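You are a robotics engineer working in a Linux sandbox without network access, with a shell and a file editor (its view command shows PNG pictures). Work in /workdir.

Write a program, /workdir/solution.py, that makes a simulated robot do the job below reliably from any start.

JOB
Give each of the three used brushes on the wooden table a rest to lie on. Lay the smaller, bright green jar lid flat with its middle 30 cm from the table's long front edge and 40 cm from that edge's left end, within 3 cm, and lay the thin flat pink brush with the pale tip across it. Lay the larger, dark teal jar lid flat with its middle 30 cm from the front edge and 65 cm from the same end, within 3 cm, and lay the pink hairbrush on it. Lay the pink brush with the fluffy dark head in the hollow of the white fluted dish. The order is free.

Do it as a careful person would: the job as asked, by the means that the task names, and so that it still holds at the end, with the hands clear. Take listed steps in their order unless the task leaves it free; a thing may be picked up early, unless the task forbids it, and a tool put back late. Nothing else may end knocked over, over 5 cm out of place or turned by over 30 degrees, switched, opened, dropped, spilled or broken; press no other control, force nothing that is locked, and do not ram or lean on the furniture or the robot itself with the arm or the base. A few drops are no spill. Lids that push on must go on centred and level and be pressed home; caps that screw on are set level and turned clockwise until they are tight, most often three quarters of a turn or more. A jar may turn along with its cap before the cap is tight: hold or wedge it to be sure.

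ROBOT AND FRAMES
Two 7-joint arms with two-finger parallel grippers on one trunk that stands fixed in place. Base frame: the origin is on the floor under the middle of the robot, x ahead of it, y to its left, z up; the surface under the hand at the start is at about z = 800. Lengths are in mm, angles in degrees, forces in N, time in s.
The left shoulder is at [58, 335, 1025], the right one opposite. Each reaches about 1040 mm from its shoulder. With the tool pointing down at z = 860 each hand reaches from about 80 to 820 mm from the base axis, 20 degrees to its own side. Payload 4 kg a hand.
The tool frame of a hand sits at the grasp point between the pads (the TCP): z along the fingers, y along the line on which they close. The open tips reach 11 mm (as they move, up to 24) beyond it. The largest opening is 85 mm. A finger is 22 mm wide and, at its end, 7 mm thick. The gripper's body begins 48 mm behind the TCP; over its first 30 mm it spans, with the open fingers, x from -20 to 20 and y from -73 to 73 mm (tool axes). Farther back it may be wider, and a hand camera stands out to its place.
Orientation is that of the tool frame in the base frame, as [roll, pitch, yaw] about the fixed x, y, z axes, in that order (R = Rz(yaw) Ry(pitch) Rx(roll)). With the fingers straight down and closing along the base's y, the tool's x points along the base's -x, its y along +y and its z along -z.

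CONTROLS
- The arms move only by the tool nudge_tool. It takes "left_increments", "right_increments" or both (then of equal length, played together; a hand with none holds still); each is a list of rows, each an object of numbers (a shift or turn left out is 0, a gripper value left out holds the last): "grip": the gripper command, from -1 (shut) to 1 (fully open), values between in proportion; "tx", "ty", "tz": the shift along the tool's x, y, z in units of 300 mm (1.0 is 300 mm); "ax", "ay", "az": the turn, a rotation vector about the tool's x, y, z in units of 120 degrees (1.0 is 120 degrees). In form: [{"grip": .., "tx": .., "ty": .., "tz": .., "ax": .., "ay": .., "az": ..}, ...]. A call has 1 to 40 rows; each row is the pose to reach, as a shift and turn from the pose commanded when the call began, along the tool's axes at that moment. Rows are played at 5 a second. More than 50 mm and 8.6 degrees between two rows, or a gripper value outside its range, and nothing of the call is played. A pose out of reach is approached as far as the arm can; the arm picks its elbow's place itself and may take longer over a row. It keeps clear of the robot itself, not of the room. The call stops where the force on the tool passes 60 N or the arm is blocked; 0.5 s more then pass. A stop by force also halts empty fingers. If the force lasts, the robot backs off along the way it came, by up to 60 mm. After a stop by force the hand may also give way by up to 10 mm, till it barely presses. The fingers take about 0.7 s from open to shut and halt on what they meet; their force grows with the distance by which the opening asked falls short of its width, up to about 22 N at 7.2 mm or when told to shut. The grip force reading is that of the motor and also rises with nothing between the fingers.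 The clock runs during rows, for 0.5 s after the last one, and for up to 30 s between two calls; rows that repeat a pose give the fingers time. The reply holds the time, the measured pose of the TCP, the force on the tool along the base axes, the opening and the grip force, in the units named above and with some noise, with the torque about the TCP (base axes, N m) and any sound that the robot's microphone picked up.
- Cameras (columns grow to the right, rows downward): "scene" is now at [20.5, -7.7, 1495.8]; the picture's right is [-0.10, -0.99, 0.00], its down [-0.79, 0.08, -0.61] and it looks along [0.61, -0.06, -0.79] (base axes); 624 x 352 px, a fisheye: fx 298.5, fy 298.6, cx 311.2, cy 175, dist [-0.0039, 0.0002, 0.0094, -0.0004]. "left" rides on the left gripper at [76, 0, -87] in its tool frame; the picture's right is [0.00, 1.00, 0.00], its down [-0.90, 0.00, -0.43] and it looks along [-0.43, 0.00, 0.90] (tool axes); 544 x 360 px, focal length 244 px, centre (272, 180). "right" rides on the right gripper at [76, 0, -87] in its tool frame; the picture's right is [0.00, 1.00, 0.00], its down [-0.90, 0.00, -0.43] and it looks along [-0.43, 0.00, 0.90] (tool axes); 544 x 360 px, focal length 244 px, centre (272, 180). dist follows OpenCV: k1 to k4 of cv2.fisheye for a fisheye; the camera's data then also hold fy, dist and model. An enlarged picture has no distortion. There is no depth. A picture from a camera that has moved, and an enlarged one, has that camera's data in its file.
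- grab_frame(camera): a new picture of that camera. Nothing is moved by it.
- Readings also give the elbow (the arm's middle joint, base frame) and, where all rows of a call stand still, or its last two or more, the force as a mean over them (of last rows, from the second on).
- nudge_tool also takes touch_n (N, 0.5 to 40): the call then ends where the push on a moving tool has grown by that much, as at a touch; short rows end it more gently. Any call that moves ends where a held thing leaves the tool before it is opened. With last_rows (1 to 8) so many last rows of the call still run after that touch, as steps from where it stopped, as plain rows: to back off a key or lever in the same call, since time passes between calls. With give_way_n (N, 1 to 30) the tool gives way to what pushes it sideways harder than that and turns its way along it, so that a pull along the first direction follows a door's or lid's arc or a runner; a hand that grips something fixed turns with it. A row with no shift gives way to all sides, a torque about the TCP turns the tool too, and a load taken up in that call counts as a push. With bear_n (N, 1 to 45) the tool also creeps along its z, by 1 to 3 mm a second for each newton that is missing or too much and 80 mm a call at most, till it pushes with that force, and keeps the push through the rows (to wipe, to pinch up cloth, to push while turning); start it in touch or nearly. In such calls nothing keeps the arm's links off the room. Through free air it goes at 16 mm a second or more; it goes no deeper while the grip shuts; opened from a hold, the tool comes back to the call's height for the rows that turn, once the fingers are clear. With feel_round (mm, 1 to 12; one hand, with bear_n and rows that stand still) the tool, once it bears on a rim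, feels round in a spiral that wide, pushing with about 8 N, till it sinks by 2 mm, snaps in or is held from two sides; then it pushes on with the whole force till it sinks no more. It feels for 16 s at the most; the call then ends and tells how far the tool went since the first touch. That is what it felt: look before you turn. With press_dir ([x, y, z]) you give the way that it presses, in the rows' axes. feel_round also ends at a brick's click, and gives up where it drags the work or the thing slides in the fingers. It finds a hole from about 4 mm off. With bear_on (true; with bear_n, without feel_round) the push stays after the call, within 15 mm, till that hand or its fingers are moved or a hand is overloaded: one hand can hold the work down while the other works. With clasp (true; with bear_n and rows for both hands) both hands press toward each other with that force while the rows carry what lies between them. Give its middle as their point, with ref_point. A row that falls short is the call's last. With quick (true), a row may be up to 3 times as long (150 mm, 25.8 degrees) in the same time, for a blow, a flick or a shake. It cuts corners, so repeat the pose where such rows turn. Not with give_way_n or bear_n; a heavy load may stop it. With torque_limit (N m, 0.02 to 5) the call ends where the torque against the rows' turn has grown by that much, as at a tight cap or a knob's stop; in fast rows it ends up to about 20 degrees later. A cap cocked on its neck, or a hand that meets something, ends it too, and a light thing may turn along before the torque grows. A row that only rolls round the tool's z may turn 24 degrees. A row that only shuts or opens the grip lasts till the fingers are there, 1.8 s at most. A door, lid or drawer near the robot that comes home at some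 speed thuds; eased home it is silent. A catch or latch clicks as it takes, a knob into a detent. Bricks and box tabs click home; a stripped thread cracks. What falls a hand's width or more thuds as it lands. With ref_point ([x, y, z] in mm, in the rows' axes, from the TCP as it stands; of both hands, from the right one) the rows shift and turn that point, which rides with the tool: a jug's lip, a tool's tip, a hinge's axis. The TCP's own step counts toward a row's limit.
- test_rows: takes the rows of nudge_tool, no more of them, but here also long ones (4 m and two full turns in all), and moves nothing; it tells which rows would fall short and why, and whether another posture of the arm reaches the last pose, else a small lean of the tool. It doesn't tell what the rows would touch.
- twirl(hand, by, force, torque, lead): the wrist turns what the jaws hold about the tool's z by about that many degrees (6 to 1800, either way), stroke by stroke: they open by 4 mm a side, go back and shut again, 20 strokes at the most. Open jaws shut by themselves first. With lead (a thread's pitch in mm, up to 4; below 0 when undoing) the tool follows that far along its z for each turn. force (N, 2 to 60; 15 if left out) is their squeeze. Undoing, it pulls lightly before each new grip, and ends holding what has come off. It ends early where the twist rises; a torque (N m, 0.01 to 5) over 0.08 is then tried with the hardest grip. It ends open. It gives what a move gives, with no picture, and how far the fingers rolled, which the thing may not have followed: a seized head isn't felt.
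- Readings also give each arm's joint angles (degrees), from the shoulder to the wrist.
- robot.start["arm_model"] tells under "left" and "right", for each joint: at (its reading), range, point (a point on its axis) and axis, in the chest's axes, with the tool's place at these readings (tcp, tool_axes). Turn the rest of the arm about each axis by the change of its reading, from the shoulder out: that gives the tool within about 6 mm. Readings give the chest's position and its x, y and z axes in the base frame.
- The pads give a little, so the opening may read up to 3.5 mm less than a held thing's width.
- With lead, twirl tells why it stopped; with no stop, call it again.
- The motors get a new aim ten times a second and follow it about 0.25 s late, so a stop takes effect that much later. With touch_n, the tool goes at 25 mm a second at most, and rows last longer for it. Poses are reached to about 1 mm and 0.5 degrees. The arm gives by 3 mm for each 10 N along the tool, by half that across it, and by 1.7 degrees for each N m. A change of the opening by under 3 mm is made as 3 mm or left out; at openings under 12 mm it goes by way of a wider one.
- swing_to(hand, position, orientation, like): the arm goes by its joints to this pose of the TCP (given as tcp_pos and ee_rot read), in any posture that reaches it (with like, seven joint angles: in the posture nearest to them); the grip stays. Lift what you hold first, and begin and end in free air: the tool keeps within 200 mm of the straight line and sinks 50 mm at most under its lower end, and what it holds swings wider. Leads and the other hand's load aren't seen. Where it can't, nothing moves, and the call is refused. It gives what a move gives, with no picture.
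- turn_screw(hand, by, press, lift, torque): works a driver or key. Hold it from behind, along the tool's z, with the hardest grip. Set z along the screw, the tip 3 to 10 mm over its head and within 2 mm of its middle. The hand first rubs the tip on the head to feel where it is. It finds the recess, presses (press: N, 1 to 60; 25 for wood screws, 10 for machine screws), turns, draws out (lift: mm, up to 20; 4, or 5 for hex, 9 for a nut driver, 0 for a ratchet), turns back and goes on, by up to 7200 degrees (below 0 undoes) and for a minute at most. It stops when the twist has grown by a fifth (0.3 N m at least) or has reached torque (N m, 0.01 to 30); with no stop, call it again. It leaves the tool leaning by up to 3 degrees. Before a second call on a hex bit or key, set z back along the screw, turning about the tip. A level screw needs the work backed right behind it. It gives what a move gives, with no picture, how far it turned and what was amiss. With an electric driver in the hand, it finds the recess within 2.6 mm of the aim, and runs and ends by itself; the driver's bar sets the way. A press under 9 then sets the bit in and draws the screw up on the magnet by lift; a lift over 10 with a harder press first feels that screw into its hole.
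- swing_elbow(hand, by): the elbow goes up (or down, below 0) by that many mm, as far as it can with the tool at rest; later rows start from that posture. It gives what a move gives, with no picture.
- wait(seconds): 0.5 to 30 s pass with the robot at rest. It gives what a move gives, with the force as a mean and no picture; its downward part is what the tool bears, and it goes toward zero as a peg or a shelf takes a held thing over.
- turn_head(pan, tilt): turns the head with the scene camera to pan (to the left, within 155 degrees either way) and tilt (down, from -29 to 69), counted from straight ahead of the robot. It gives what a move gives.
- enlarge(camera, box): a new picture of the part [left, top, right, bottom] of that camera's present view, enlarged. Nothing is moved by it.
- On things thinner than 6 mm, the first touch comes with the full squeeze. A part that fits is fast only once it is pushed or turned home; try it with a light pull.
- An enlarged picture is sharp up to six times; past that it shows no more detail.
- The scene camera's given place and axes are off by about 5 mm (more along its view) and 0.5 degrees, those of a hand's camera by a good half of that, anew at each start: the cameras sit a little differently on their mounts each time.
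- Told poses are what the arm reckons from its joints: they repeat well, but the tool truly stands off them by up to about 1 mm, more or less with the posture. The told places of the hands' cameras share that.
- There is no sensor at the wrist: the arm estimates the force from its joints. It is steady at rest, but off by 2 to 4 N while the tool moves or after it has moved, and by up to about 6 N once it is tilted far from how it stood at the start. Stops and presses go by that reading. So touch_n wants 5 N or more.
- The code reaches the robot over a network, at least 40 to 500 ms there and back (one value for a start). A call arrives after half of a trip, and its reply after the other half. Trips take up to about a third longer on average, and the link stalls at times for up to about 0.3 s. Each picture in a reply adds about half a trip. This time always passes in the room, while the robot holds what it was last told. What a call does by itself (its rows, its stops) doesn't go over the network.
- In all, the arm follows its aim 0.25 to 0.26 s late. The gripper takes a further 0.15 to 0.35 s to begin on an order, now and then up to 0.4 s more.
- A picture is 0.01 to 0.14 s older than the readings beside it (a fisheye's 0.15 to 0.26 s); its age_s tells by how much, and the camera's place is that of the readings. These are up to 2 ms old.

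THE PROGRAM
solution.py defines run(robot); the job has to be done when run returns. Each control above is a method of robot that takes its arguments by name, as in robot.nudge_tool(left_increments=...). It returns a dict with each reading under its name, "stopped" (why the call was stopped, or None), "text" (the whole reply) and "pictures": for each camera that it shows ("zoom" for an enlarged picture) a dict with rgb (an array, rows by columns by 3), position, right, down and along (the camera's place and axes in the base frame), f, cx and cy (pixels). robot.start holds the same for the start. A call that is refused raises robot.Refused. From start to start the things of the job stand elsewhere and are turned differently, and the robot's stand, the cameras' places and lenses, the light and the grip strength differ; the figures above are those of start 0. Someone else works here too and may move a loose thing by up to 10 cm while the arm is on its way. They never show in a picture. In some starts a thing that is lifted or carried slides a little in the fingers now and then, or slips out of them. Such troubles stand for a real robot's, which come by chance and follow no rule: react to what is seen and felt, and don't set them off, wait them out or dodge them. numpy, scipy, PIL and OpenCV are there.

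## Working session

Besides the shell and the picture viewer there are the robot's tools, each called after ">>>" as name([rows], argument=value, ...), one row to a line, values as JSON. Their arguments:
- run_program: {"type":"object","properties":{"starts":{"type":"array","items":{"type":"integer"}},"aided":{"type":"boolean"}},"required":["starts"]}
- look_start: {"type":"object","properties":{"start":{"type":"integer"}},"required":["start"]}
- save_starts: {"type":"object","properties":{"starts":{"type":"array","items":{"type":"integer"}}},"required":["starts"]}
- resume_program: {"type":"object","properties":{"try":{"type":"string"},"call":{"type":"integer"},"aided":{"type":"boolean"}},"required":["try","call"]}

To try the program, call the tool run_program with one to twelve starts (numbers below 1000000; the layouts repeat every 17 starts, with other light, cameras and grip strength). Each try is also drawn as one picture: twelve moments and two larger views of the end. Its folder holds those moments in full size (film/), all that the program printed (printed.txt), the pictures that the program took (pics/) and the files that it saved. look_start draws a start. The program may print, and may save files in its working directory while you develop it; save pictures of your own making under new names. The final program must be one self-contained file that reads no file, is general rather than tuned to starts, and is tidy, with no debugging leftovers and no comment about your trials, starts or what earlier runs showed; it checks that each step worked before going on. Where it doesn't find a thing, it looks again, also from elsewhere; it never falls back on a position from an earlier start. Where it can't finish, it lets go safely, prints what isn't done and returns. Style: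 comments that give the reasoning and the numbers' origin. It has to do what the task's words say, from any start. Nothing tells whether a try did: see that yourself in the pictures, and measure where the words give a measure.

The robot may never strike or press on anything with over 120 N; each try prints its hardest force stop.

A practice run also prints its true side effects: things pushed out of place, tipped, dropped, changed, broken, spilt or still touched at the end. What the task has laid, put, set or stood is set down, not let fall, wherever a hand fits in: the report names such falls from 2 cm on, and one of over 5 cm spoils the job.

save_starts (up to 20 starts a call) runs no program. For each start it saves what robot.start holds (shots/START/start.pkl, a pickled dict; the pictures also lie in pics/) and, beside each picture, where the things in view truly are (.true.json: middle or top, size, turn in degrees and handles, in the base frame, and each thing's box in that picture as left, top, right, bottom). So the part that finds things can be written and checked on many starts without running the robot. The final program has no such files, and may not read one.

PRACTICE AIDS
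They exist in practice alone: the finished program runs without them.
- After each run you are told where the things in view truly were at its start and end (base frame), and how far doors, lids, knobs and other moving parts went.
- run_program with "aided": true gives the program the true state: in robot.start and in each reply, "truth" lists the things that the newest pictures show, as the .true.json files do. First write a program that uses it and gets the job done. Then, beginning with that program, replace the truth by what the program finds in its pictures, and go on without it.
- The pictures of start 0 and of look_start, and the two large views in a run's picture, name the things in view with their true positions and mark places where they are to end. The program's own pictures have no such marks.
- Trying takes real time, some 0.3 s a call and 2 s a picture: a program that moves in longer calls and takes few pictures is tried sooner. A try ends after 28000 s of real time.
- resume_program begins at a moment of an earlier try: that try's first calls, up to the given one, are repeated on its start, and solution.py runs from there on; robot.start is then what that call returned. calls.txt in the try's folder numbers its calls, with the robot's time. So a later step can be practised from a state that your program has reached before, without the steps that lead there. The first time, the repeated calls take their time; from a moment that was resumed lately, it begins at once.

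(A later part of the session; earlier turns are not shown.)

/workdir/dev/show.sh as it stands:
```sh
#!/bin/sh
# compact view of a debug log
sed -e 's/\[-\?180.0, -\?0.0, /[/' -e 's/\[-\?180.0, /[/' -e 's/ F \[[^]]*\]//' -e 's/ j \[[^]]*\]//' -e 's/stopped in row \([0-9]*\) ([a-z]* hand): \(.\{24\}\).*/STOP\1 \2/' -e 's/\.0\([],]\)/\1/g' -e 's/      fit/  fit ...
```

```bash
cd /workdir; dev/show.sh 013_start1 68 135 | grep -v "fit teal\|fit hair\|fit green\|fit flat" | cut -c1-110; for r in 0 2 3 4 6; do echo; dev/show.sh 013_start$r 0 999 | sed -n '/INJECT/,/STOP/p' | grep "truth makeup\|truth pie\|fit fluffy\|STOP" | cut -c1-100 | sed -n '1,8p'; done
```

```text
68 t122 right 2  [432.5, -84.8, 837.5] [-90] w 14.0 41.5 
        truth makeup brush[432, -86, 827, -90, 4]
69 t124 right 4  [440.9, -136.1, 838.3] [-90] w 14.0 42.0 
        truth makeup brush[441, -137, 828, -90, 5]
70 t125 right 4  [448.4, -186.6, 838] [-90] w 14.0 41.9 
        truth makeup brush[448, -188, 827, -90, 4]
71 t127 right 4  [456.8, -236.7, 837.5] [-90] w 14.0 42.3 
        truth makeup brush[457, -238, 827, -91, 4]
72 t129 right 5  [456.4, -238, 883] [-90] w 14.0 42.3 
        truth makeup brush[456, -239, 872, -90, 4]
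73 t130 right 4  [464.1, -288, 883.5] [-90] w 14.0 41.9 
        truth makeup brush[464, -289, 873, -90, 4]
74 t132 right 4  [471.8, -338.8, 882.6] [-90] w 14.0 42.1 
        truth makeup brush[472, -340, 872, -90, 4]
>>> INJECT drop fluffy brush 150 from height 57
75 t134 right 2  [471.8, -338.8, 882.5] [-90] w 85.0 0.0 
        truth makeup brush[493, -372, 854, -97, 60]
76 wait {'seconds': 0.5}
>>> Lost the hold on the fluffy brush (the grip changed); taking it up anew.
77 t137 right 2  [471.8, -338.8, 882.5] [-90] w 44.5 0.1 
        truth makeup brush[492, -373, 853, -93, 64]
78 t138 right 2  [471.5, -339.1, 899.9] [-90] w 44.5 0.1 
        truth makeup brush[491, -373, 853, -93, 63]
79 t139 right 2  [472.6, -338.7, 900.4] [-90] w 85.0 0.1 
80 grab_frame right
  fit dish reach 160 h 0 [495.5, -490.2, 0] moved 3 q 0.63 seen 0.36
  fit fluffy brush reach 160 h 0 [492.8, -367.6, 270.4] moved 36 q 0.66 seen 0.85
  fit fluffy brush reach 15 h 45 [488.8, -371.3, 269.1] moved 5 q 0.81 seen 0.78
81 t141 right 2  [487.9, -371.4, 899.8] [-91] w 85.0 0.1 
82 grab_frame right
  fit fluffy brush reach 160 h 45 [488.6, -375.8, 270.2] moved 5 q 0.66 seen 0.96
83 t143 right 2  [488.7, -375.8, 899.9] [-90] w 44.5 0.1 
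84 t145 right 7 7 [489.3, -375.5, 871] [-90] w 44.5 0.1 
85 grab_frame right
  fit fluffy brush reach 160 h 45 [488, -376.6, 270.4] moved 1 q 0.61 seen 0.91
86 t148 right 2  [489.4, -375.5, 871.1] [-90] w 14.0 41.6 
        truth makeup brush[493, -373, 853, -94, 64]
87 t149 right 2  [488.9, -375.9, 883] [-90] w 14.0 42.0 
        truth makeup brush[493, -374, 865, -94, 64]
88 t150 right 4  [492.5, -433, 883] [-90] w 14.0 42.1 
        truth makeup brush[496, -431, 864, -94, 64]
89 t152 right 4  [494.9, -490.2, 883] [-90] w 14.0 41.9 
        truth makeup brush[499, -488, 864, -94, 64]
90 grab_frame right
        truth makeup brush[499, -488, 865, -94, 64]
  fit fluffy brush reach 30 h 57 [498.9, -490.4, 272.9] moved 4 q 0.41 seen 0.54
  fit dish reach 160 h 0 [496, -486.2, 0] moved 4 q 0.50 seen 0.42
91 t154 right 2  [496.2, -485.9, 882.7] [-90] w 14.0 42.1 
        truth makeup brush[500, -484, 864, -94, 64]
92 t156 right 10 7 [496.8, -486.2, 859.8] [-179, -0, -90] w 14.0 42.1 STOP7 the force on the tool ch
        truth makeup brush[501, -483, 841, -93, 58]
93 t157 right 14 5 [497.1, -486.4, 857] [-90] w 14.0 41.7 STOP5 the force on the tool ch
        truth makeup brush[501, -484, 838, -93, 58]
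94 t159 right 13 5 [496.8, -486.2, 856.7] [-90] w 14.0 41.2 STOP4 the force on the tool ch
        truth makeup brush[501, -483, 838, -93, 58]
>>> Something is in the way of the fluffy brush; taking it back.
95 t160 right 3  [496.4, -486.5, 883.4] [-90] w 14.0 41.7 
        truth makeup brush[500, -483, 865, -93, 58]
96 t162 right 4  [492.6, -430.8, 882.3] [-90] w 14.0 41.4 
        truth makeup brush[496, -428, 864, -93, 58]
97 t163 right 4  [488.5, -375.9, 882.9] [-90] w 14.0 41.9 
        truth makeup brush[492, -373, 864, -93, 58]
98 t164 right 3 7 [488.7, -376, 876.3] [-90] w 14.0 41.9 
        truth makeup brush[493, -373, 858, -93, 58]
99 t166 right 20 5 [488.8, -375.7, 872.4] [-90] w 14.0 41.8 STOP6 the force on the tool ch
        truth makeup brush[493, -373, 854, -93, 58]
100 t168 right 2  [488.8, -375.7, 872.4] [-90] w 44.1 0.0 
        truth makeup brush[493, -374, 852, -94, 64]
101 t170 right 3  [488.7, -375.2, 900.2] [-90] w 44.1 0.1 
102 t171 right 2  [489, -375.7, 899.8] [-90] w 84.6 0.0 
103 grab_frame right
  fit dish reach 160 h 0 [495, -490.2, 0] moved 4 q 0.53 seen 0.46
  fit fluffy brush reach 160 h 45 [490, -377.7, 269.4] moved 2 q 0.63 seen 1.00
  fit fluffy brush reach 15 h 0 [490, -366.2, 272.3] moved 12 q 0.68 seen 1.00
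104 t176 right 20  [350.7, -600.7, 1060.3] [60] w 84.6 0.0 
105 turn_head {'pan': 0, 'tilt': 55}
106 enlarge scene
107 enlarge scene
  fit dish reach 30 h 0 [495, -479.5, 0] moved 11 q 0.57 seen 1.00
  fit fluffy brush reach 30 h 45 [491, -359, 244.8] moved 7 q 0.42 seen 1.00
108 t181 right 10  [489, -365.1, 898.6] [-4] w 84.6 0.2 
109 grab_frame right
  fit fluffy brush reach 160 h 45 [492.6, -365, 286.5] moved 3 q 0.62 seen 0.84
110 t185 right 10  [492.2, -365.8, 900.4] [-74] w 84.6 0.1 
111 grab_frame right
  fit fluffy brush reach 160 h 45 [492.6, -377.7, 275] moved 13 q 0.71 seen 0.90
  fit fluffy brush reach 15 h 0 [483.8, -368, 276.1] moved 13 q 0.60 seen 1.00
112 t187 right 3  [483.6, -367.9, 900.4] [-84] w 44.1 0.1 
113 t189 right 7 7 [484, -368, 870.1] [-84] w 44.1 0.0 
114 grab_frame right
  fit fluffy brush reach 160 h 45 [489.6, -361.7, 271.2] moved 8 q 0.54 seen 0.92
>>> The fluffy brush is not between the fingers; looking for it again.
115 t191 right 3  [483.7, -368.2, 901] [-84] w 44.1 0.0 
116 t193 right 2  [489.7, -361, 899.3] [-89] w 85.0 0.1 
117 grab_frame right
  fit fluffy brush reach 160 h 45 [489, -360.4, 268.8] moved 1 q 0.60 seen 1.00
118 t194 right 2  [489.6, -361, 900.7] [-91] w 44.5 0.2 
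119 t197 right 7 7 [488.5, -360, 870.2] [-91] w 44.5 0.1 
120 grab_frame right
  fit fluffy brush reach 160 h 45 [489, -366.2, 267.5] moved 6 q 0.57 seen 0.87
121 t199 right 2  [488.8, -359.8, 870.6] [-92] w 14.0 42.4 
        truth makeup brush[493, -375, 852, -95, 65]
122 t200 right 2  [488.7, -359.7, 882.8] [-92] w 14.0 41.5 
        truth makeup brush[492, -375, 864, -95, 65]
123 t202 right 4  [491.2, -404.1, 883.4] [-92] w 14.0 41.9 
        truth makeup brush[495, -419, 865, -95, 65]
124 t203 right 4  [492.4, -446, 883] [-92] w 14.0 41.8 
        truth makeup brush[496, -461, 864, -95, 65]
125 t204 right 4  [495.8, -490.7, 882.3] [-91] w 14.0 42.0 
        truth makeup brush[500, -506, 864, -95, 65]
126 grab_frame right
        truth makeup brush[499, -505, 864, -95, 65]
  fit fluffy brush reach 30 h 56 [496.3, -507.2, 266.2] moved 17 q 0.48 seen 0.46
  fit dish reach 160 h 0 [495.5, -487.2, 0] moved 3 q 0.49 seen 0.42
127 t206 right 2  [495.7, -471.2, 883.5] [-92] w 14.0 41.9 
        truth makeup brush[499, -486, 865, -95, 65]
128 t209 right 11 7 [495.8, -470.7, 850.4] [-92] w 14.0 41.9 STOP10 the force on the tool ch
        truth makeup brush[499, -485, 834, -95, 59]
129 t210 right 20 5 [495.4, -470.4, 847.7] [-91] w 14.0 41.6 STOP5 the force on the tool ch
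        truth makeup brush[499, -485, 831, -95, 59]
130 t212 right 19 5 [496.1, -470.2, 844.8] [-91] w 14.0 41.4 STOP6 the force on the tool ch
        truth makeup brush[500, -485, 829, -95, 58]
131 t214 right 2  [495.4, -470.9, 845.4] [-91] w 44.5 0.1 
        truth makeup brush[500, -484, 821, -95, 54]
132 t215 right 4  [495.7, -470.8, 900] [-91] w 44.5 0.0 
133 t217 right 2  [495.3, -470.9, 899.7] [-91] w 85.0 0.1 
134 grab_frame right
  fit dish reach 160 h 0 [495, -488.8, 0] moved 2 q 0.62 seen 0.58
  fit fluffy brush reach 160 h 7 [497.7, -482.7, 268.4] moved 4 q 0.91 seen 0.96
135 t222 right 20  [350.3, -599.5, 1060.8] [60] w 85.0 0.0 

        truth makeup brush[387, -228, 813, 70, 72]
  fit fluffy brush reach 160 h 0 [391.5, -229, 74.2] moved 43 q 0.76 seen 1.00
  fit fluffy brush reach 160 h 0 [391.8, -228.8, 73] moved 0 q 0.79 seen 1.00
  fit fluffy brush reach 160 h 0 [390.8, -228.2, 73] moved 1 q 0.71 seen 0.95
        truth makeup brush[387, -228, 813, 69, 72]
        truth makeup brush[388, -228, 869, 69, 72]
        truth makeup brush[422, -277, 870, 69, 72]
        truth makeup brush[457, -325, 869, 69, 72]

        truth makeup brush[419, -239, 858, -90, 31]
  fit fluffy brush reach 160 h 45 [417, -228.3, 268.5] moved 3 q 0.58 seen 1.00
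  fit fluffy brush reach 15 h 0 [417.5, -229.8, 272.6] moved 2 q 0.59 seen 1.00
  fit fluffy brush reach 160 h 45 [417.2, -229.8, 268.7] moved 0 q 0.58 seen 1.00
  fit fluffy brush reach 160 h 45 [416.8, -226, 266.7] moved 4 q 0.51 seen 1.00
  fit fluffy brush reach 15 h 0 [422.2, -230.3, 269.3] moved 7 q 0.54 seen 1.00
        truth makeup brush[417, -239, 858, -91, 32]
        truth makeup brush[418, -239, 871, -91, 32]

        truth makeup brush[436, -344, 851, -85, 24]
  fit fluffy brush reach 160 h 26 [436.2, -340.4, 274.6] moved 2 q 0.69 seen 1.00
  fit fluffy brush reach 160 h 26 [436, -338.2, 274.8] moved 2 q 0.82 seen 0.69
  fit fluffy brush reach 160 h 26 [436, -342.4, 272.7] moved 4 q 0.75 seen 0.58
        truth makeup brush[436, -344, 851, -85, 25]
        truth makeup brush[436, -344, 883, -85, 25]
        truth makeup brush[446, -399, 882, -85, 25]
        truth makeup brush[453, -454, 884, -84, 25]

        truth makeup brush[433, -337, 845, -90, 20]
  fit fluffy brush reach 160 h 7 [431.3, -332.3, 271] moved 2 q 0.73 seen 1.00
  fit fluffy brush reach 160 h 7 [431.8, -332.3, 271.3] moved 0 q 0.72 seen 1.00
  fit fluffy brush reach 160 h 7 [430.8, -331.6, 271.2] moved 1 q 0.61 seen 1.00
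        truth makeup brush[432, -337, 845, -89, 20]
        truth makeup brush[432, -338, 895, -89, 19]
        truth makeup brush[442, -380, 895, -89, 19]
        truth makeup brush[453, -423, 895, -89, 20]

        truth makeup brush[377, -352, 841, -84, 16]
  fit fluffy brush reach 160 h 7 [378, -345.4, 275.8] moved 2 q 0.74 seen 1.00
  fit fluffy brush reach 160 h 7 [377, -347.4, 275.9] moved 2 q 0.73 seen 1.00
  fit fluffy brush reach 160 h 7 [378, -345.6, 274.4] moved 2 q 0.67 seen 1.00
        truth makeup brush[376, -352, 841, -84, 16]
        truth makeup brush[377, -351, 892, -84, 16]
        truth makeup brush[388, -405, 892, -84, 16]
  fit fluffy brush reach 30 h 57 [388.1, -399.6, 276.7] moved 2 q 0.62 seen 0.55
```

```bash
cd /workdir && cat dev/build.sh && wc -l dev/main.py && sed -n 1,330p dev/main.py
```

```text
#!/bin/sh
cd /workdir
case "$1" in clean) cp dev/main.py solution.py;; inject) cat dev/main.py dev/dbg.py dev/inject.py > solution.py;; *) cat dev/main.py dev/dbg.py > solution.py;; esac
956 dev/main.py
"""Lay three brushes on their rests: two jar lids, each put on a measured spot, and a dish.

Things are found by fitting their outlines to colour maps of the pictures, roughly with the
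head camera and closely with a hand's. Each is gripped from above, carried low, set down by
touch and looked at again; whatever is not where it belongs is then taken up anew.

Lengths are in mm, angles in degrees, forces in N. A pose is (x, y, heading) in the base frame.
Heights count from the table top, z from the floor.
"""
import itertools
import math
from collections import Counter
from dataclasses import dataclass

import cv2
import numpy as np
from scipy import ndimage
from scipy.spatial.transform import Rotation

TABLE_Z = 800.0
WORKSPACE = (550, 0, 0), 750    # the middle and half width of a square round all the arms reach
HOVER_Z = 900.0     # the fingertips clear the tallest thing near the work (a 49 mm jar) by 40 mm
HIGH_Z = 1020.0     # from here a hand's camera takes in the whole dish or the table's corner
CLEARANCE = 12.0    # under a carried thing; no more, so that a slip is only a short fall
# How far a thing may end from its goal. A lid is allowed 30 mm, of which measuring may use 10;
# the brushes balance on a lid up to 20 mm off their seats, and have as much room in the dish.
SLACK = 14.0
TRIES = 20          # moves allowed for one brush and its rest; each slip uses up one


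# ---------------------------------------------------------------- geometry

def wrap(angle):
    return (angle + 180) % 360 - 180


def unit(angle):
    return np.array([math.cos(math.radians(angle)), math.sin(math.radians(angle))])


def bearing(vector):
    return math.degrees(math.atan2(vector[1], vector[0]))


def distance(a, b):
    return math.hypot(a[0] - b[0], a[1] - b[1])


def place(points, pose):
    """Rows that begin with (u, v) in a thing's own frame, moved to one pose or to many."""
    points = np.asarray(points, float)
    pose = np.asarray(pose, float)[..., None, :]
    cos, sin = np.cos(np.radians(pose[..., 2])), np.sin(np.radians(pose[..., 2]))
    placed = np.broadcast_to(points, cos.shape[:-1] + points.shape).copy()
    placed[..., 0] = pose[..., 0] + cos * points[:, 0] - sin * points[:, 1]
    placed[..., 1] = pose[..., 1] + sin * points[:, 0] + cos * points[:, 1]
    return placed


def plane(centre, reach, pitch):
    """A square grid of points on the table top; x grows along the rows, y along the columns."""
    steps = np.arange(-(reach // pitch), reach // pitch + 1) * pitch
    x, y = np.meshgrid(centre[0] + steps, centre[1] + steps, indexing="ij")
    return np.stack([x, y, np.full(x.shape, TABLE_Z)], axis=-1)


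def gaps(discs, others):
    """Free space between each pair of discs, which are rows (x, y, radius, height)."""
    apart = np.linalg.norm(discs[:, None, :2] - others[None, :, :2], axis=-1)
    return apart - discs[:, None, 2] - others[None, :, 2]


def lift_over(moving, obstacles, margin):
    """How far the moving discs (height: their underside) must rise to clear the obstacles."""
    overlap = obstacles[None, :, 3] - moving[:, None, 3]
    return overlap[gaps(moving, obstacles) < margin].max(initial=0.0)


# ---------------------------------------------------------------- the things

def edge(corners, pitch=4):
    """Points along a line that has its colour on the left, with outward normals."""
    points, normals = [], []
    for a, b in zip(np.array(corners[:-1], float), np.array(corners[1:], float)):
        length = distance(a, b)
        count = max(1, round(length / pitch))
        points += [a + (b - a) * (i + 0.5) / count for i in range(count)]
        normals += [np.array([b[1] - a[1], a[0] - b[0], 0]) / length] * count
    return np.array(points), np.array(normals)


def strip(*stations):
    """The outline of a long part, from stations (u, half width, height)."""
    corners = [(u, -half, h) for u, half, h in stations] + list(reversed(stations))
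    return edge(corners + corners[:1])


def circle(radius, height, sides=48):
    return edge([(*(radius * unit(a)), height) for a in np.linspace(0, 360, sides + 1)])


def rod(first, last, radius, height):
    """Discs in a row along u, which stand for a part's bulk."""
    count = math.ceil((last - first) / radius) + 1
    return [(u, 0, radius, height) for u in np.linspace(first, last, count)]


def ring(ring_radius, radius, height):
    return [(*(ring_radius * unit(a)), radius, height) for a in range(0, 360, 8)]


@dataclass(eq=False)
class Thing:
    """A thing in its own frame: u runs from its middle toward a brush's head."""
    name: str
    parts: list                     # (colour, outline): what is fitted to the pictures
    bulk: list = ()                 # discs (u, v, radius, height): what can be bumped into
    grips: list = ()                # (u, width, thickness) where it can be held, best first
    seat: float = 0.0               # the u that belongs over the middle of its rest
    headings: range = range(0, 360, 5)
    # The match (0 to 1) that confirms it at the expected place, and that finds it elsewhere.
    # A brush in full view scores 0.6 or more; its handle alone fits another's to 0.4.
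    confirmed_by: float = 0.45
    found_by: float = 0.45


# All sizes were measured on the things themselves, in close pictures and between the fingers.
LID_HEIGHT = 9.5
DISH_FLOOR = 7.0
ROUND = range(1)


def lid(name, colour):
    # The hairbrush leaves only 0.3 of a lid's rim in sight; the other lid matches to 0.23.
    return Thing(name, [(colour, circle(36, 7.5))], [(0, 0, 36, LID_HEIGHT)],
                 grips=[(0, 72, LID_HEIGHT)], headings=ROUND, confirmed_by=0.18, found_by=0.3)


GREEN_LID = lid("green lid", "green")
TEAL_LID = lid("teal lid", "teal")
# The dish's rim shows against wood but not against the grey floor; nothing else is like it.
DISH = Thing(
    "dish", [("pale", circle(130, 45))],
    [(0, 0, 95, DISH_FLOOR)] + ring(106, 9, 26) + ring(122, 11, 45),
    headings=ROUND, confirmed_by=0.35, found_by=0.22)
FLAT_BRUSH = Thing(
    "flat brush",
    [("blush", strip((-77.5, 6, 5), (27, 6, 5))),
     ("pale", strip((27, 8, 5), (51, 8, 5), (72, 12, 4), (77.5, 7, 4)))],
    rod(-71, 20, 6, 8) + rod(35, 66, 12, 8),
    grips=[(0, 12, 8), (-25, 12, 8), (39, 16, 8), (-50, 12, 8)])
# It balances on a lid whose middle is between u = -9 and 55. The seat keeps well inside that
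# and yet near the brush's own middle.
HAIRBRUSH = Thing(
    "hairbrush",
    [("pink", strip((-119, 4, 12), (-108, 14, 11), (-70, 14.5, 12), (-20, 11, 12), (7, 29, 9),
                    (55, 35, 10), (96, 31, 12), (110, 20, 14), (119, 5, 12))),
     ("dark", strip((16, 13, 18), (30, 24, 22), (59, 26, 24), (92, 24, 22), (107, 11, 19)))],
    rod(-103, -10, 15, 20) + rod(30, 85, 33, 42),
    grips=[(22, 62, 20), (-25, 25, 18), (45, 68, 20)], seat=14)
FLUFFY_BRUSH = Thing(
    "fluffy brush",
    [("pink", strip((-86, 3, 6), (-65, 6, 8), (10, 6.5, 15))),
     ("dark", strip((48, 15, 19), (79, 25, 13), (91, 9, 16)))],
    rod(-79, 45, 8, 18) + rod(68, 72, 22, 31),
    grips=[(0, 14, 15), (-25, 14, 15), (-50, 14, 15)])
# The table's left end and front edge, without their rounded meeting; u runs into the table.
CORNER = Thing(
    "table's front left corner",
    [("wood", edge([(280, 0, 0), (25, 0, 0)])), ("wood", edge([(0, -25, 0), (0, -400, 0)]))],
    headings=range(-30, 31, 2))

# The lids' spots in the corner's frame, as the job gives them.
SPOTS = {GREEN_LID: (300, -400), TEAL_LID: (300, -650)}
# The hairbrush goes first: it is the largest, and lies between the others and their rests.
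RESTS = {HAIRBRUSH: TEAL_LID, FLUFFY_BRUSH: DISH, FLAT_BRUSH: GREEN_LID}
THINGS = [*RESTS.values(), *RESTS]


# ---------------------------------------------------------------- seeing

def ramp(value, zero, one):
    return np.clip((value - zero) / (one - zero), 0, 1).astype(np.float32)


def log_colours(rgb):
    """Each pixel as log (red / green), log (blue / green) and log green: red, blue and light."""
    log = np.log(cv2.GaussianBlur(np.asarray(rgb, np.float32), (0, 0), 0.8) + 3)
    return np.stack([log[..., 0] - log[..., 1], log[..., 2] - log[..., 1], log[..., 1]], axis=-1)


def wood_colour(colours):
    """The table's colour in a picture: that of its yellowest large area."""
    red, blue, light = np.moveaxis(colours, -1, 0)
    plain = (abs(red + 0.35 * blue + 0.04) < 0.15) & (light > math.log(30))    # wood, white, grey
    colours = colours[plain] if plain.any() else colours.reshape(-1, 3)
    return np.median(colours[colours[:, 1] < np.percentile(colours[:, 1], 5) + 0.1], axis=0)


def colour_maps(colours):
    """For each colour, how surely (0 to 1) each pixel has it.

    The log colours count from the wood's, and so do not depend on the camera's brightness or
    cast. The ramps lie midway between the values measured on the materials: blue is within 0.08
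    on wood and 0.18 or more on all that is grey, white, pink or teal; rosy is -0.5 on the green
    lid, -0.3 on the teal one, 0 on wood and white, 0.2 on the flat brush and 0.45 or more on the
    other two; light is under -1 on dark bristles and down to -0.6 in shadow.
    """
    red, blue, light = np.moveaxis(colours, -1, 0)
    rosy = red + 0.35 * blue        # this mix is what a warm lamp leaves unchanged
    cool = ramp(blue, 0.08, 0.18)
    dark = ramp(light, -0.6, -0.95)
    black = ramp(light, -0.95, -1.35)
    return {
        "wood": ramp(rosy, -0.22, -0.12) * (1 - cool) * (1 - black),
        "green": ramp(rosy, -0.14, -0.3) * (1 - cool),
        "teal": ramp(rosy, -0.08, -0.18) * cool,
        "pale": ramp(abs(rosy), 0.16, 0.08) * cool * (1 - dark),
        "blush": ramp(rosy, 0.07, 0.14) * ramp(rosy, 0.45, 0.33) * cool * (1 - dark),
        "pink": ramp(rosy, 0.24, 0.34) * cool * (1 - black),
        "dark": dark,
        "light": np.ascontiguousarray(light),
    }


class View:
    """A picture without distortion, as colour maps that can be read at points in the room."""

    def __init__(self, picture, maps):
        self.position = np.array(picture["position"], float)
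        self.axes = np.array([picture["right"], picture["down"], picture["along"]], float)
        self.focal = picture["f"]
        self.centre = np.array([picture["cx"], picture["cy"]]) - 0.5    # as a pixel index
        self.maps = maps

    def pixels(self, points):
        local = (points - self.position) @ self.axes.T
        pixels = self.centre + self.focal * local[..., :2] / np.maximum(local[..., 2:], 1)
        return np.clip(pixels, -5000, 5000).astype(np.float32)

    def hide(self, points):
        """Mark what lies behind the solid with these corners as unseen (NaN)."""
        hull = cv2.convexHull(self.pixels(points).astype(np.int32))
        for layer in self.maps.values():
            cv2.fillConvexPoly(layer, hull, math.nan)

    def read(self, colour, points):
        return cv2.remap(self.maps[colour], self.pixels(points), None, cv2.INTER_LINEAR,
                         borderValue=math.nan)


class Camera:
    """Makes views of one camera's pictures."""

    def __init__(self):
        self.woods = []

    def view(self, picture):
        # A close picture may show no wood at all, so the cast comes from all of them together.
        colours = log_colours(picture["rgb"])
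        self.woods.append(wood_colour(colours))
        cast, brightness = np.median(self.woods, axis=0)[:2], self.woods[-1][2]
        return View(picture, colour_maps(colours - (*cast, brightness)))


def read(views, colour, points):
    """The colour at a 2-D array of points, from whichever view shows them; NaN if none does."""
    return np.fmax.reduce([view.read(colour, points) for view in views])


def contrast(thing, views, poses, height):
    """For each pose and outline point: the part's colour just inside it less that just outside.

    The steps stay within the thinnest handle (12 mm); three of them give a smooth peak.
    """
    columns = []
    for colour, (points, normals) in thing.parts:
        steps = np.array([-4.5, -3, -1.5, 1.5, 3, 4.5])
        probes = (points + steps[:, None, None] * normals).reshape(-1, 3)
        values = read(views, colour, place(probes, poses) + (0, 0, TABLE_Z + height))
        inside, outside = values.reshape(len(poses), 2, 3, -1).mean(axis=2).transpose(1, 0, 2)
        columns.append(inside - outside)
    return np.hstack(columns)


def rough_poses(thing, views, centre, reach, height):
    """The best place within reach of the centre for each heading, on a 3 mm top view."""
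    pitch = 3
    extent = max(np.linalg.norm(points, axis=1).max() for _, (points, _) in thing.parts)
    rim = int(extent / pitch) + 3
    grid = plane(centre, reach + rim * pitch, pitch)
    layers = [np.nan_to_num(read(views, colour, grid + (0, 0, height + points[:, 2].mean())))
              for colour, (points, _) in thing.parts]
    size = len(grid) - 2 * rim
    poses = []
    for heading in thing.headings:
        total = np.zeros((size, size), np.float32)
        for layer, (_, (points, normals)) in zip(layers, thing.parts):
            for step, add in ((-4, np.add), (4, np.subtract)):
                probes = place((points + step * normals)[::2, :2], (0, 0, heading))
                for i, j in np.round(probes / pitch).astype(int) + rim:
                    add(total, layer[i:i + size, j:j + size], out=total)
        i, j = np.unravel_index(total.argmax(), total.shape)
        poses.append((*grid[i + rim, j + rim, :2], heading))
    return np.array(poses)


def fit(thing, views, expected, reach, height=0.0):
    """The thing's best pose within reach of the expected one: (pose, contrast, share seen)."""
    def score(poses):
        # An unseen point counts as a quarter of a match: more than a miss, less than a hit.
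        return np.nan_to_num(contrast(thing, views, poses, height), nan=0.25).mean(axis=1)

    poses = rough_poses(thing, views, expected, reach, height)
    poses = np.vstack([expected, poses[np.argsort(-score(poses))[:4]]])
    turns = (0,) if thing.headings is ROUND else (0, -0.6, 0.6)
    nudges = np.array(list(itertools.product((0, -1, 1), (0, -1, 1), turns)))
    for step in (3, 3, 2, 2, 1, 1, 1, 0.5, 0.5, 0.25):
        trials = poses[:, None] + step * nudges
        scores = score(trials.reshape(-1, 3)).reshape(len(poses), -1)
        poses = trials[np.arange(len(poses)), scores.argmax(axis=1)]
    # Close up, a handle fits as well with its head turned out of the picture: so the expected
    # pose stands unless another is clearly better.
    scores = scores.max(axis=1)
    pose = poses[scores.argmax() if scores.max() > scores[0] + 0.08 else 0]
    values = contrast(thing, views, pose[None], height)[0]
    seen = ~np.isnan(values)
    return pose, values[seen].sum() / max(1, seen.sum()), seen.mean()
```

```bash
cd /workdir && sed -n 330,660p dev/main.py
```

```text
def locate(thing, views, expected, reach, height=0.0):
    """The thing's pose, or None if the pictures do not show it.

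    A quarter of the outline can confirm the expected place; elsewhere the unseen part counts
    as a miss.
    """
    pose, match, seen = fit(thing, views, expected, reach, height)
    confirmed = distance(pose, expected) < 25 and match > thing.confirmed_by and seen > 0.25
    return pose if confirmed or match * seen > thing.found_by else None


def tip_reach(opening):
    """How far the fingertips stand beyond the TCP: they swing on 57 mm links, from 11 to 24."""
    return math.sqrt(57.15 ** 2 - (opening / 2 - 5.6) ** 2) - 32.65


def finger_solids(opening):
    """Corners, in the tool frame, of solids that enclose the pads, the links and the palm."""
    def slab(half_x, inner, outer, z):
        return [(x, y, z) for x in (-half_x, half_x) for y in (inner, outer)]

    half, tip = opening / 2, tip_reach(opening)
    pad = slab(12, half, half + 10, tip) + slab(14, half, half + 16, tip - 40)
    links = slab(14, half, half + 22, tip - 36) + slab(20, 5, 75, -62)
    palm = slab(34, 0, 40, -62)
    return [np.array(solid) * (1, side, 1) for solid in (pad, links, palm) for side in (1, -1)]


def mount_error(view, tcp, axes):
    """By how much (tool frame) the wide open fingertips seem to stand off their true place.

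    A hand's camera may sit several mm off, and a lid leaves the fingers only 6.5 mm a side.
    The outline of the dark fingertips is a mark whose place is known. None if it is not clear.
    """
    points, normals = edge([(9, 50, 9), (9, 42.7, 9), (-9, 42.7, 9)], pitch=1.5)
    points, normals = (np.vstack([rows, rows * (1, -1, 1)]) for rows in (points, normals))
    best = np.zeros(3)
    for step, count in ((1.0, 12), (0.25, 4)):
        shifts = best + step * np.array(list(itertools.product(range(-count, count + 1), repeat=3)))
        outlines = points + shifts[:, None]
        beside, finger = (view.read("light", tcp + (outlines + off * normals) @ axes.T)
                          for off in (-0.7, 0.7))
        drop = np.clip(beside - finger, 0, 0.8)
        index = drop.mean(axis=1).argmax()
        best = shifts[index]
    return best if np.percentile(drop[index], 15) > 0.2 else None


# ---------------------------------------------------------------- the arms

def tool_axes(yaw, lean):
    return Rotation.from_euler("ZXY", [yaw, 180, lean], degrees=True).as_matrix()


def finger_discs(opening):
    """The fingers as discs (u, v, radius, underside): they widen from the tips to the palm."""
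    return [(0, side * (opening / 2 + out), radius, underside) for side in (1, -1)
            for out, radius, underside in ((0, 11, 0), (12, 14, 25), (22, 18, 42))]


class Arm:
    """One arm, moved along straight lines with its fingers pointing down.

    The hand's heading, its yaw, is that of the tool's x, along which a held brush lies. Its lean
    is a tilt about the closing line: it gains reach and keeps both fingertips equally high.
    """

    def __init__(self, robot, name):
        self.robot, self.name = robot, name
        self.side = 1 if name == "left" else -1
        self.shoulder = np.array([58, 335 * self.side, 1025])
        self.camera = Camera()
        self.mount_errors = []
        self.note(robot.start)

    def note(self, reply):
        self.tcp = np.array(reply[f"{self.name}_tcp_pos"], float)
        rotation = Rotation.from_euler("xyz", reply[f"{self.name}_ee_rot"], degrees=True)
        self.axes = rotation.as_matrix()
        self.opening = reply[f"{self.name}_gripper_width"]
        self.squeeze = reply[f"{self.name}_gripper_force"]
        # The last joint tells on which of its turns the wrist is, so that it is never wound up.
        rough = self.azimuth(self.tcp) - self.side * reply[f"{self.name}_joint angles"][6]
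        self.yaw = rough + wrap(bearing(self.axes[:, 1]) + 90 - rough)
        self.lean = math.degrees(math.asin(self.axes[2, 0]))
        self.pose = np.array([*self.tcp[:2], self.yaw])

    def azimuth(self, spot):
        return bearing(np.subtract(spot[:2], self.shoulder[:2]))

    def pose_at(self, spot, heading):
        """The hand's pose over a spot, with the yaw counted within the wrist's one turn."""
        azimuth = self.azimuth(spot)
        return np.array([*spot[:2], azimuth + wrap(heading - azimuth)])

    def reaches(self, pose, z, lean):
        # The wrist lies 310 mm behind the TCP and gets 730 mm from the shoulder; the last joint
        # turns 175 degrees either way. Both limits are kept with some room.
        wrist = np.array([*pose[:2], z]) - 310 * tool_axes(pose[2], lean)[:, 2]
        twist = pose[2] - self.azimuth(pose)
        return np.linalg.norm(wrist - self.shoulder) < 715 and abs(twist) < 155

    def lean_for(self, pose, z):
        """The least lean with which the pose is in reach; 0 if none helps."""
        leans = sorted(np.arange(-25, 26, 2.5), key=abs)
        return next((lean for lean in leans if self.reaches(pose, z, lean)), 0.0)

    def nudge(self, rows, **options):
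        reply = self.robot.nudge_tool(**{f"{self.name}_increments": rows}, **options)
        self.note(reply)
        return reply["stopped"]

    def move(self, pose, z, lean=None, opening=None, pace=45.0, **options):
        """Go straight there, by at most pace mm a row. Returns why it stopped early, or None."""
        start = np.array([*self.tcp, self.yaw, self.lean])
        way = np.array([*pose[:2], z, pose[2], self.lean if lean is None else lean]) - start
        count = math.ceil(max(1, np.linalg.norm(way[:3]) / pace, np.linalg.norm(way[3:]) / 8))
        if count > 20:      # 160 degrees: a row's turn has to stay under half a turn
            x, y, half_z, yaw, half_lean = start + way / 2
            return (self.move((x, y, yaw), half_z, half_lean, opening, pace, **options)
                    or self.move(pose, z, lean, opening, pace, **options))
        rows = []
        for share in [*np.arange(1, count + 1) / count, 1]:     # the last row lets it settle
            shift = self.axes.T @ way[:3] * share / 300
            turn = Rotation.from_matrix(self.axes.T @ tool_axes(*(start + way * share)[3:]))
            values = map(float, [*shift, *turn.as_rotvec(degrees=True) / 120])
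            rows.append(dict(zip(("tx", "ty", "tz", "ax", "ay", "az"), values)))
        if opening is not None:
            rows[0]["grip"] = opening / 42.5 - 1
        return self.nudge(rows, **options)

    def grip(self, opening):
        self.nudge([{"grip": opening / 42.5 - 1}] * 2)

    def wait(self, seconds):
        self.note(self.robot.wait(seconds=seconds))

    def holds(self, width=None):
        """Whether the fingers press on something (of that width); a grip reads 22 N or more."""
        fits = self.opening > 4 if width is None else abs(self.opening - width) < 2.5
        return fits and self.squeeze > 10

    def rise(self):
        if self.tcp[2] < HOVER_Z - 5:
            self.move(self.pose, HOVER_Z, pace=20)

    def travel(self, pose, z):
        """Take the empty hand somewhere else, above everything on the table, and open it wide."""
        self.rise()
        self.move(pose, z, self.lean_for(pose, z), opening=85)

    def park(self):
        """Out to its own side, clear of the other arm and of the head's view of the table."""
        pose = (350, 600 * self.side, -60 * self.side)
        if distance(pose, self.tcp) > 10:
            self.travel(pose, 1060)

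    def view(self):
        """A new picture from this hand, corrected for its mount and with the fingers masked."""
        view = self.camera.view(self.robot.grab_frame(camera=self.name)["pictures"][self.name])
        error = mount_error(view, self.tcp, self.axes) if self.opening > 84 else None
        if error is not None:
            self.mount_errors.append(error)
        if self.mount_errors:
            view.position -= self.axes @ np.median(self.mount_errors, axis=0)
        for solid in finger_solids(self.opening):
            view.hide(self.tcp + solid @ self.axes.T)
        return view


# ---------------------------------------------------------------- the job

class Stuck(Exception):
    """A part of the job cannot be done."""


class LostHold(Exception):
    """The carried thing is no longer in the fingers as it was gripped, or it met something."""


@dataclass
class Grasp:
    thing: Thing
    choice: tuple       # which of the thing's grips this is, and with which turn of the hand
    hand: np.ndarray    # the hand's pose, z and lean when it shuts
    z: float
    lean: float
    opening: float      # before shutting, and to let go
    width: float        # when shut
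    inside: np.ndarray  # the thing's pose in the hand's frame
    drop: float         # from the TCP down to the thing's underside

    def thing_pose(self, hand):
        return place([self.inside], hand)[0] + (0, 0, hand[2])

    def height(self, z):
        """That of the thing's underside when the TCP is at z."""
        return z - self.drop - TABLE_Z

    def load(self, opening):
        """Discs in the hand's frame for the thing and the fingers, by their undersides."""
        bulk = place(self.thing.bulk, self.inside) * (1, 1, 1, 0)
        return np.vstack([bulk, finger_discs(opening)])


class Job:
    def __init__(self, robot):
        self.robot = robot
        self.arms = [Arm(robot, "left"), Arm(robot, "right")]
        self.head = Camera()
        self.head_error = np.zeros(2)
        self.poses = {}                     # where each thing is, unless it went out of sight
        self.spots = {}                     # where each lid belongs
        self.table = np.empty((0, 2))       # points on the table top
        self.clutter = np.empty((0, 4))     # discs for its border and for the other things on it
        self.unsettled = set()              # things that slipped, and so were not set down
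        self.misses = Counter()             # grasps that failed, so that another is tried
        self.tries = Counter()

    # ---- what is where

    def support(self, thing, pose):
        """The height of what lies under a thing's middle: the table, a lid or the dish."""
        under = [place(rest.bulk, self.poses[rest]) for rest in RESTS.values()
                 if rest is not thing and rest in self.poses]
        return lift_over(np.array([[*pose[:2], 0, 0]]), np.vstack(under), 0) if under else 0.0

    def bulk(self, thing):
        pose = self.poses[thing]
        return place(thing.bulk, pose) + (0, 0, 0, self.support(thing, pose))

    def obstacles(self, but):
        return np.vstack([self.clutter] + [self.bulk(t) for t in self.poses if t is not but])

    def goal(self, thing):
        """Where the thing's seat belongs, as (x, y, height); None if that is not known."""
        if thing in self.spots:
            return (*self.spots[thing], 0.0)
        rest = RESTS.get(thing)
        if rest in self.poses:
            return (*self.poses[rest][:2], DISH_FLOOR if rest is DISH else LID_HEIGHT)
        return None

    def in_place(self, thing):
        if thing not in self.poses or thing in self.unsettled:
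            return False
        if thing is DISH:
            return True
        goal, seat = self.goal(thing), place([(thing.seat, 0)], self.poses[thing])[0]
        return goal is not None and distance(seat, goal) < SLACK

    def undone(self):
        return [thing for thing in (*SPOTS, *RESTS) if not self.in_place(thing)]

    # ---- looking

    def sight(self, thing, views, expected, reach):
        """Locate a thing that lies somewhere, minding the height of what it lies on."""
        height = self.support(thing, expected)
        pose = locate(thing, views, expected, reach, height)
        if pose is not None and self.support(thing, pose) != height:
            refit = locate(thing, views, pose, 15, self.support(thing, pose))
            return pose if refit is None else refit
        return pose

    def update(self, things, views, expected=None, reach=160):
        """Note where the views show these things, and return those that they do not show.

        The default reach covers the 100 mm by which somebody may have moved a thing.
        """
        missing = []
        for thing in things:
            near = self.poses[thing] if expected is None else expected
            pose = self.sight(thing, views, near, reach)
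            if pose is None:
                missing.append(thing)
            else:
                self.poses[thing] = pose
        return missing

    def look(self, arm, things):
        """Update these things from the hand's camera, and sharpen the others' poses in passing."""
        views = [arm.view()]
        missing = self.update(things, views)
        for other, old in self.poses.items():
            if other not in things and distance(old, arm.tcp) < 250:
                pose, match, seen = fit(other, views, old, 20, self.support(other, old))
                if match * seen > 0.5:
                    self.poses[other] = pose
        return missing

    def survey(self, pan=0):
        """Two enlarged head pictures that together span the table, with the arms out of them."""
        for arm in self.arms:
            arm.park()
        self.robot.turn_head(pan=pan, tilt=55)
        views = [self.head.view(self.robot.enlarge(camera="scene", box=box)["pictures"]["zoom"])
                 for box in ([90, 55, 330, 295], [294, 55, 534, 295])]
        for view in views:
            view.position[:2] -= self.head_error
        return views

    def overviews(self):
        """Ever other views of the table: the head's, ahead and to each side, then the hands'."""
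        for pan in (0, 25, -25):
            yield self.survey(pan)
        for arm in self.arms:
            for spot in itertools.product((400, 620), arm.side * np.array([450, 100])):
                arm.travel(arm.pose_at(spot, arm.azimuth(spot)), HIGH_Z)
                yield [arm.view()]
            arm.park()

    def search(self, things):
        """Look for things over all that the arms can reach; return those that are not found."""
        for views in self.overviews():
            things = self.update(things, views, *WORKSPACE)
            if not things:
                break
        return things

    def arm_for(self, *spots):
        """The arm that is nearer to these spots; the other one makes way."""
        near, far = sorted(self.arms, key=lambda arm: max(distance(s, arm.shoulder) for s in spots))
        far.park()
        return near

    def hover(self, thing, z, turn=0):
        pose = self.poses[thing]
        arm = self.arm_for(pose)
        arm.travel(arm.pose_at(pose, arm.azimuth(pose) + turn), z)
```

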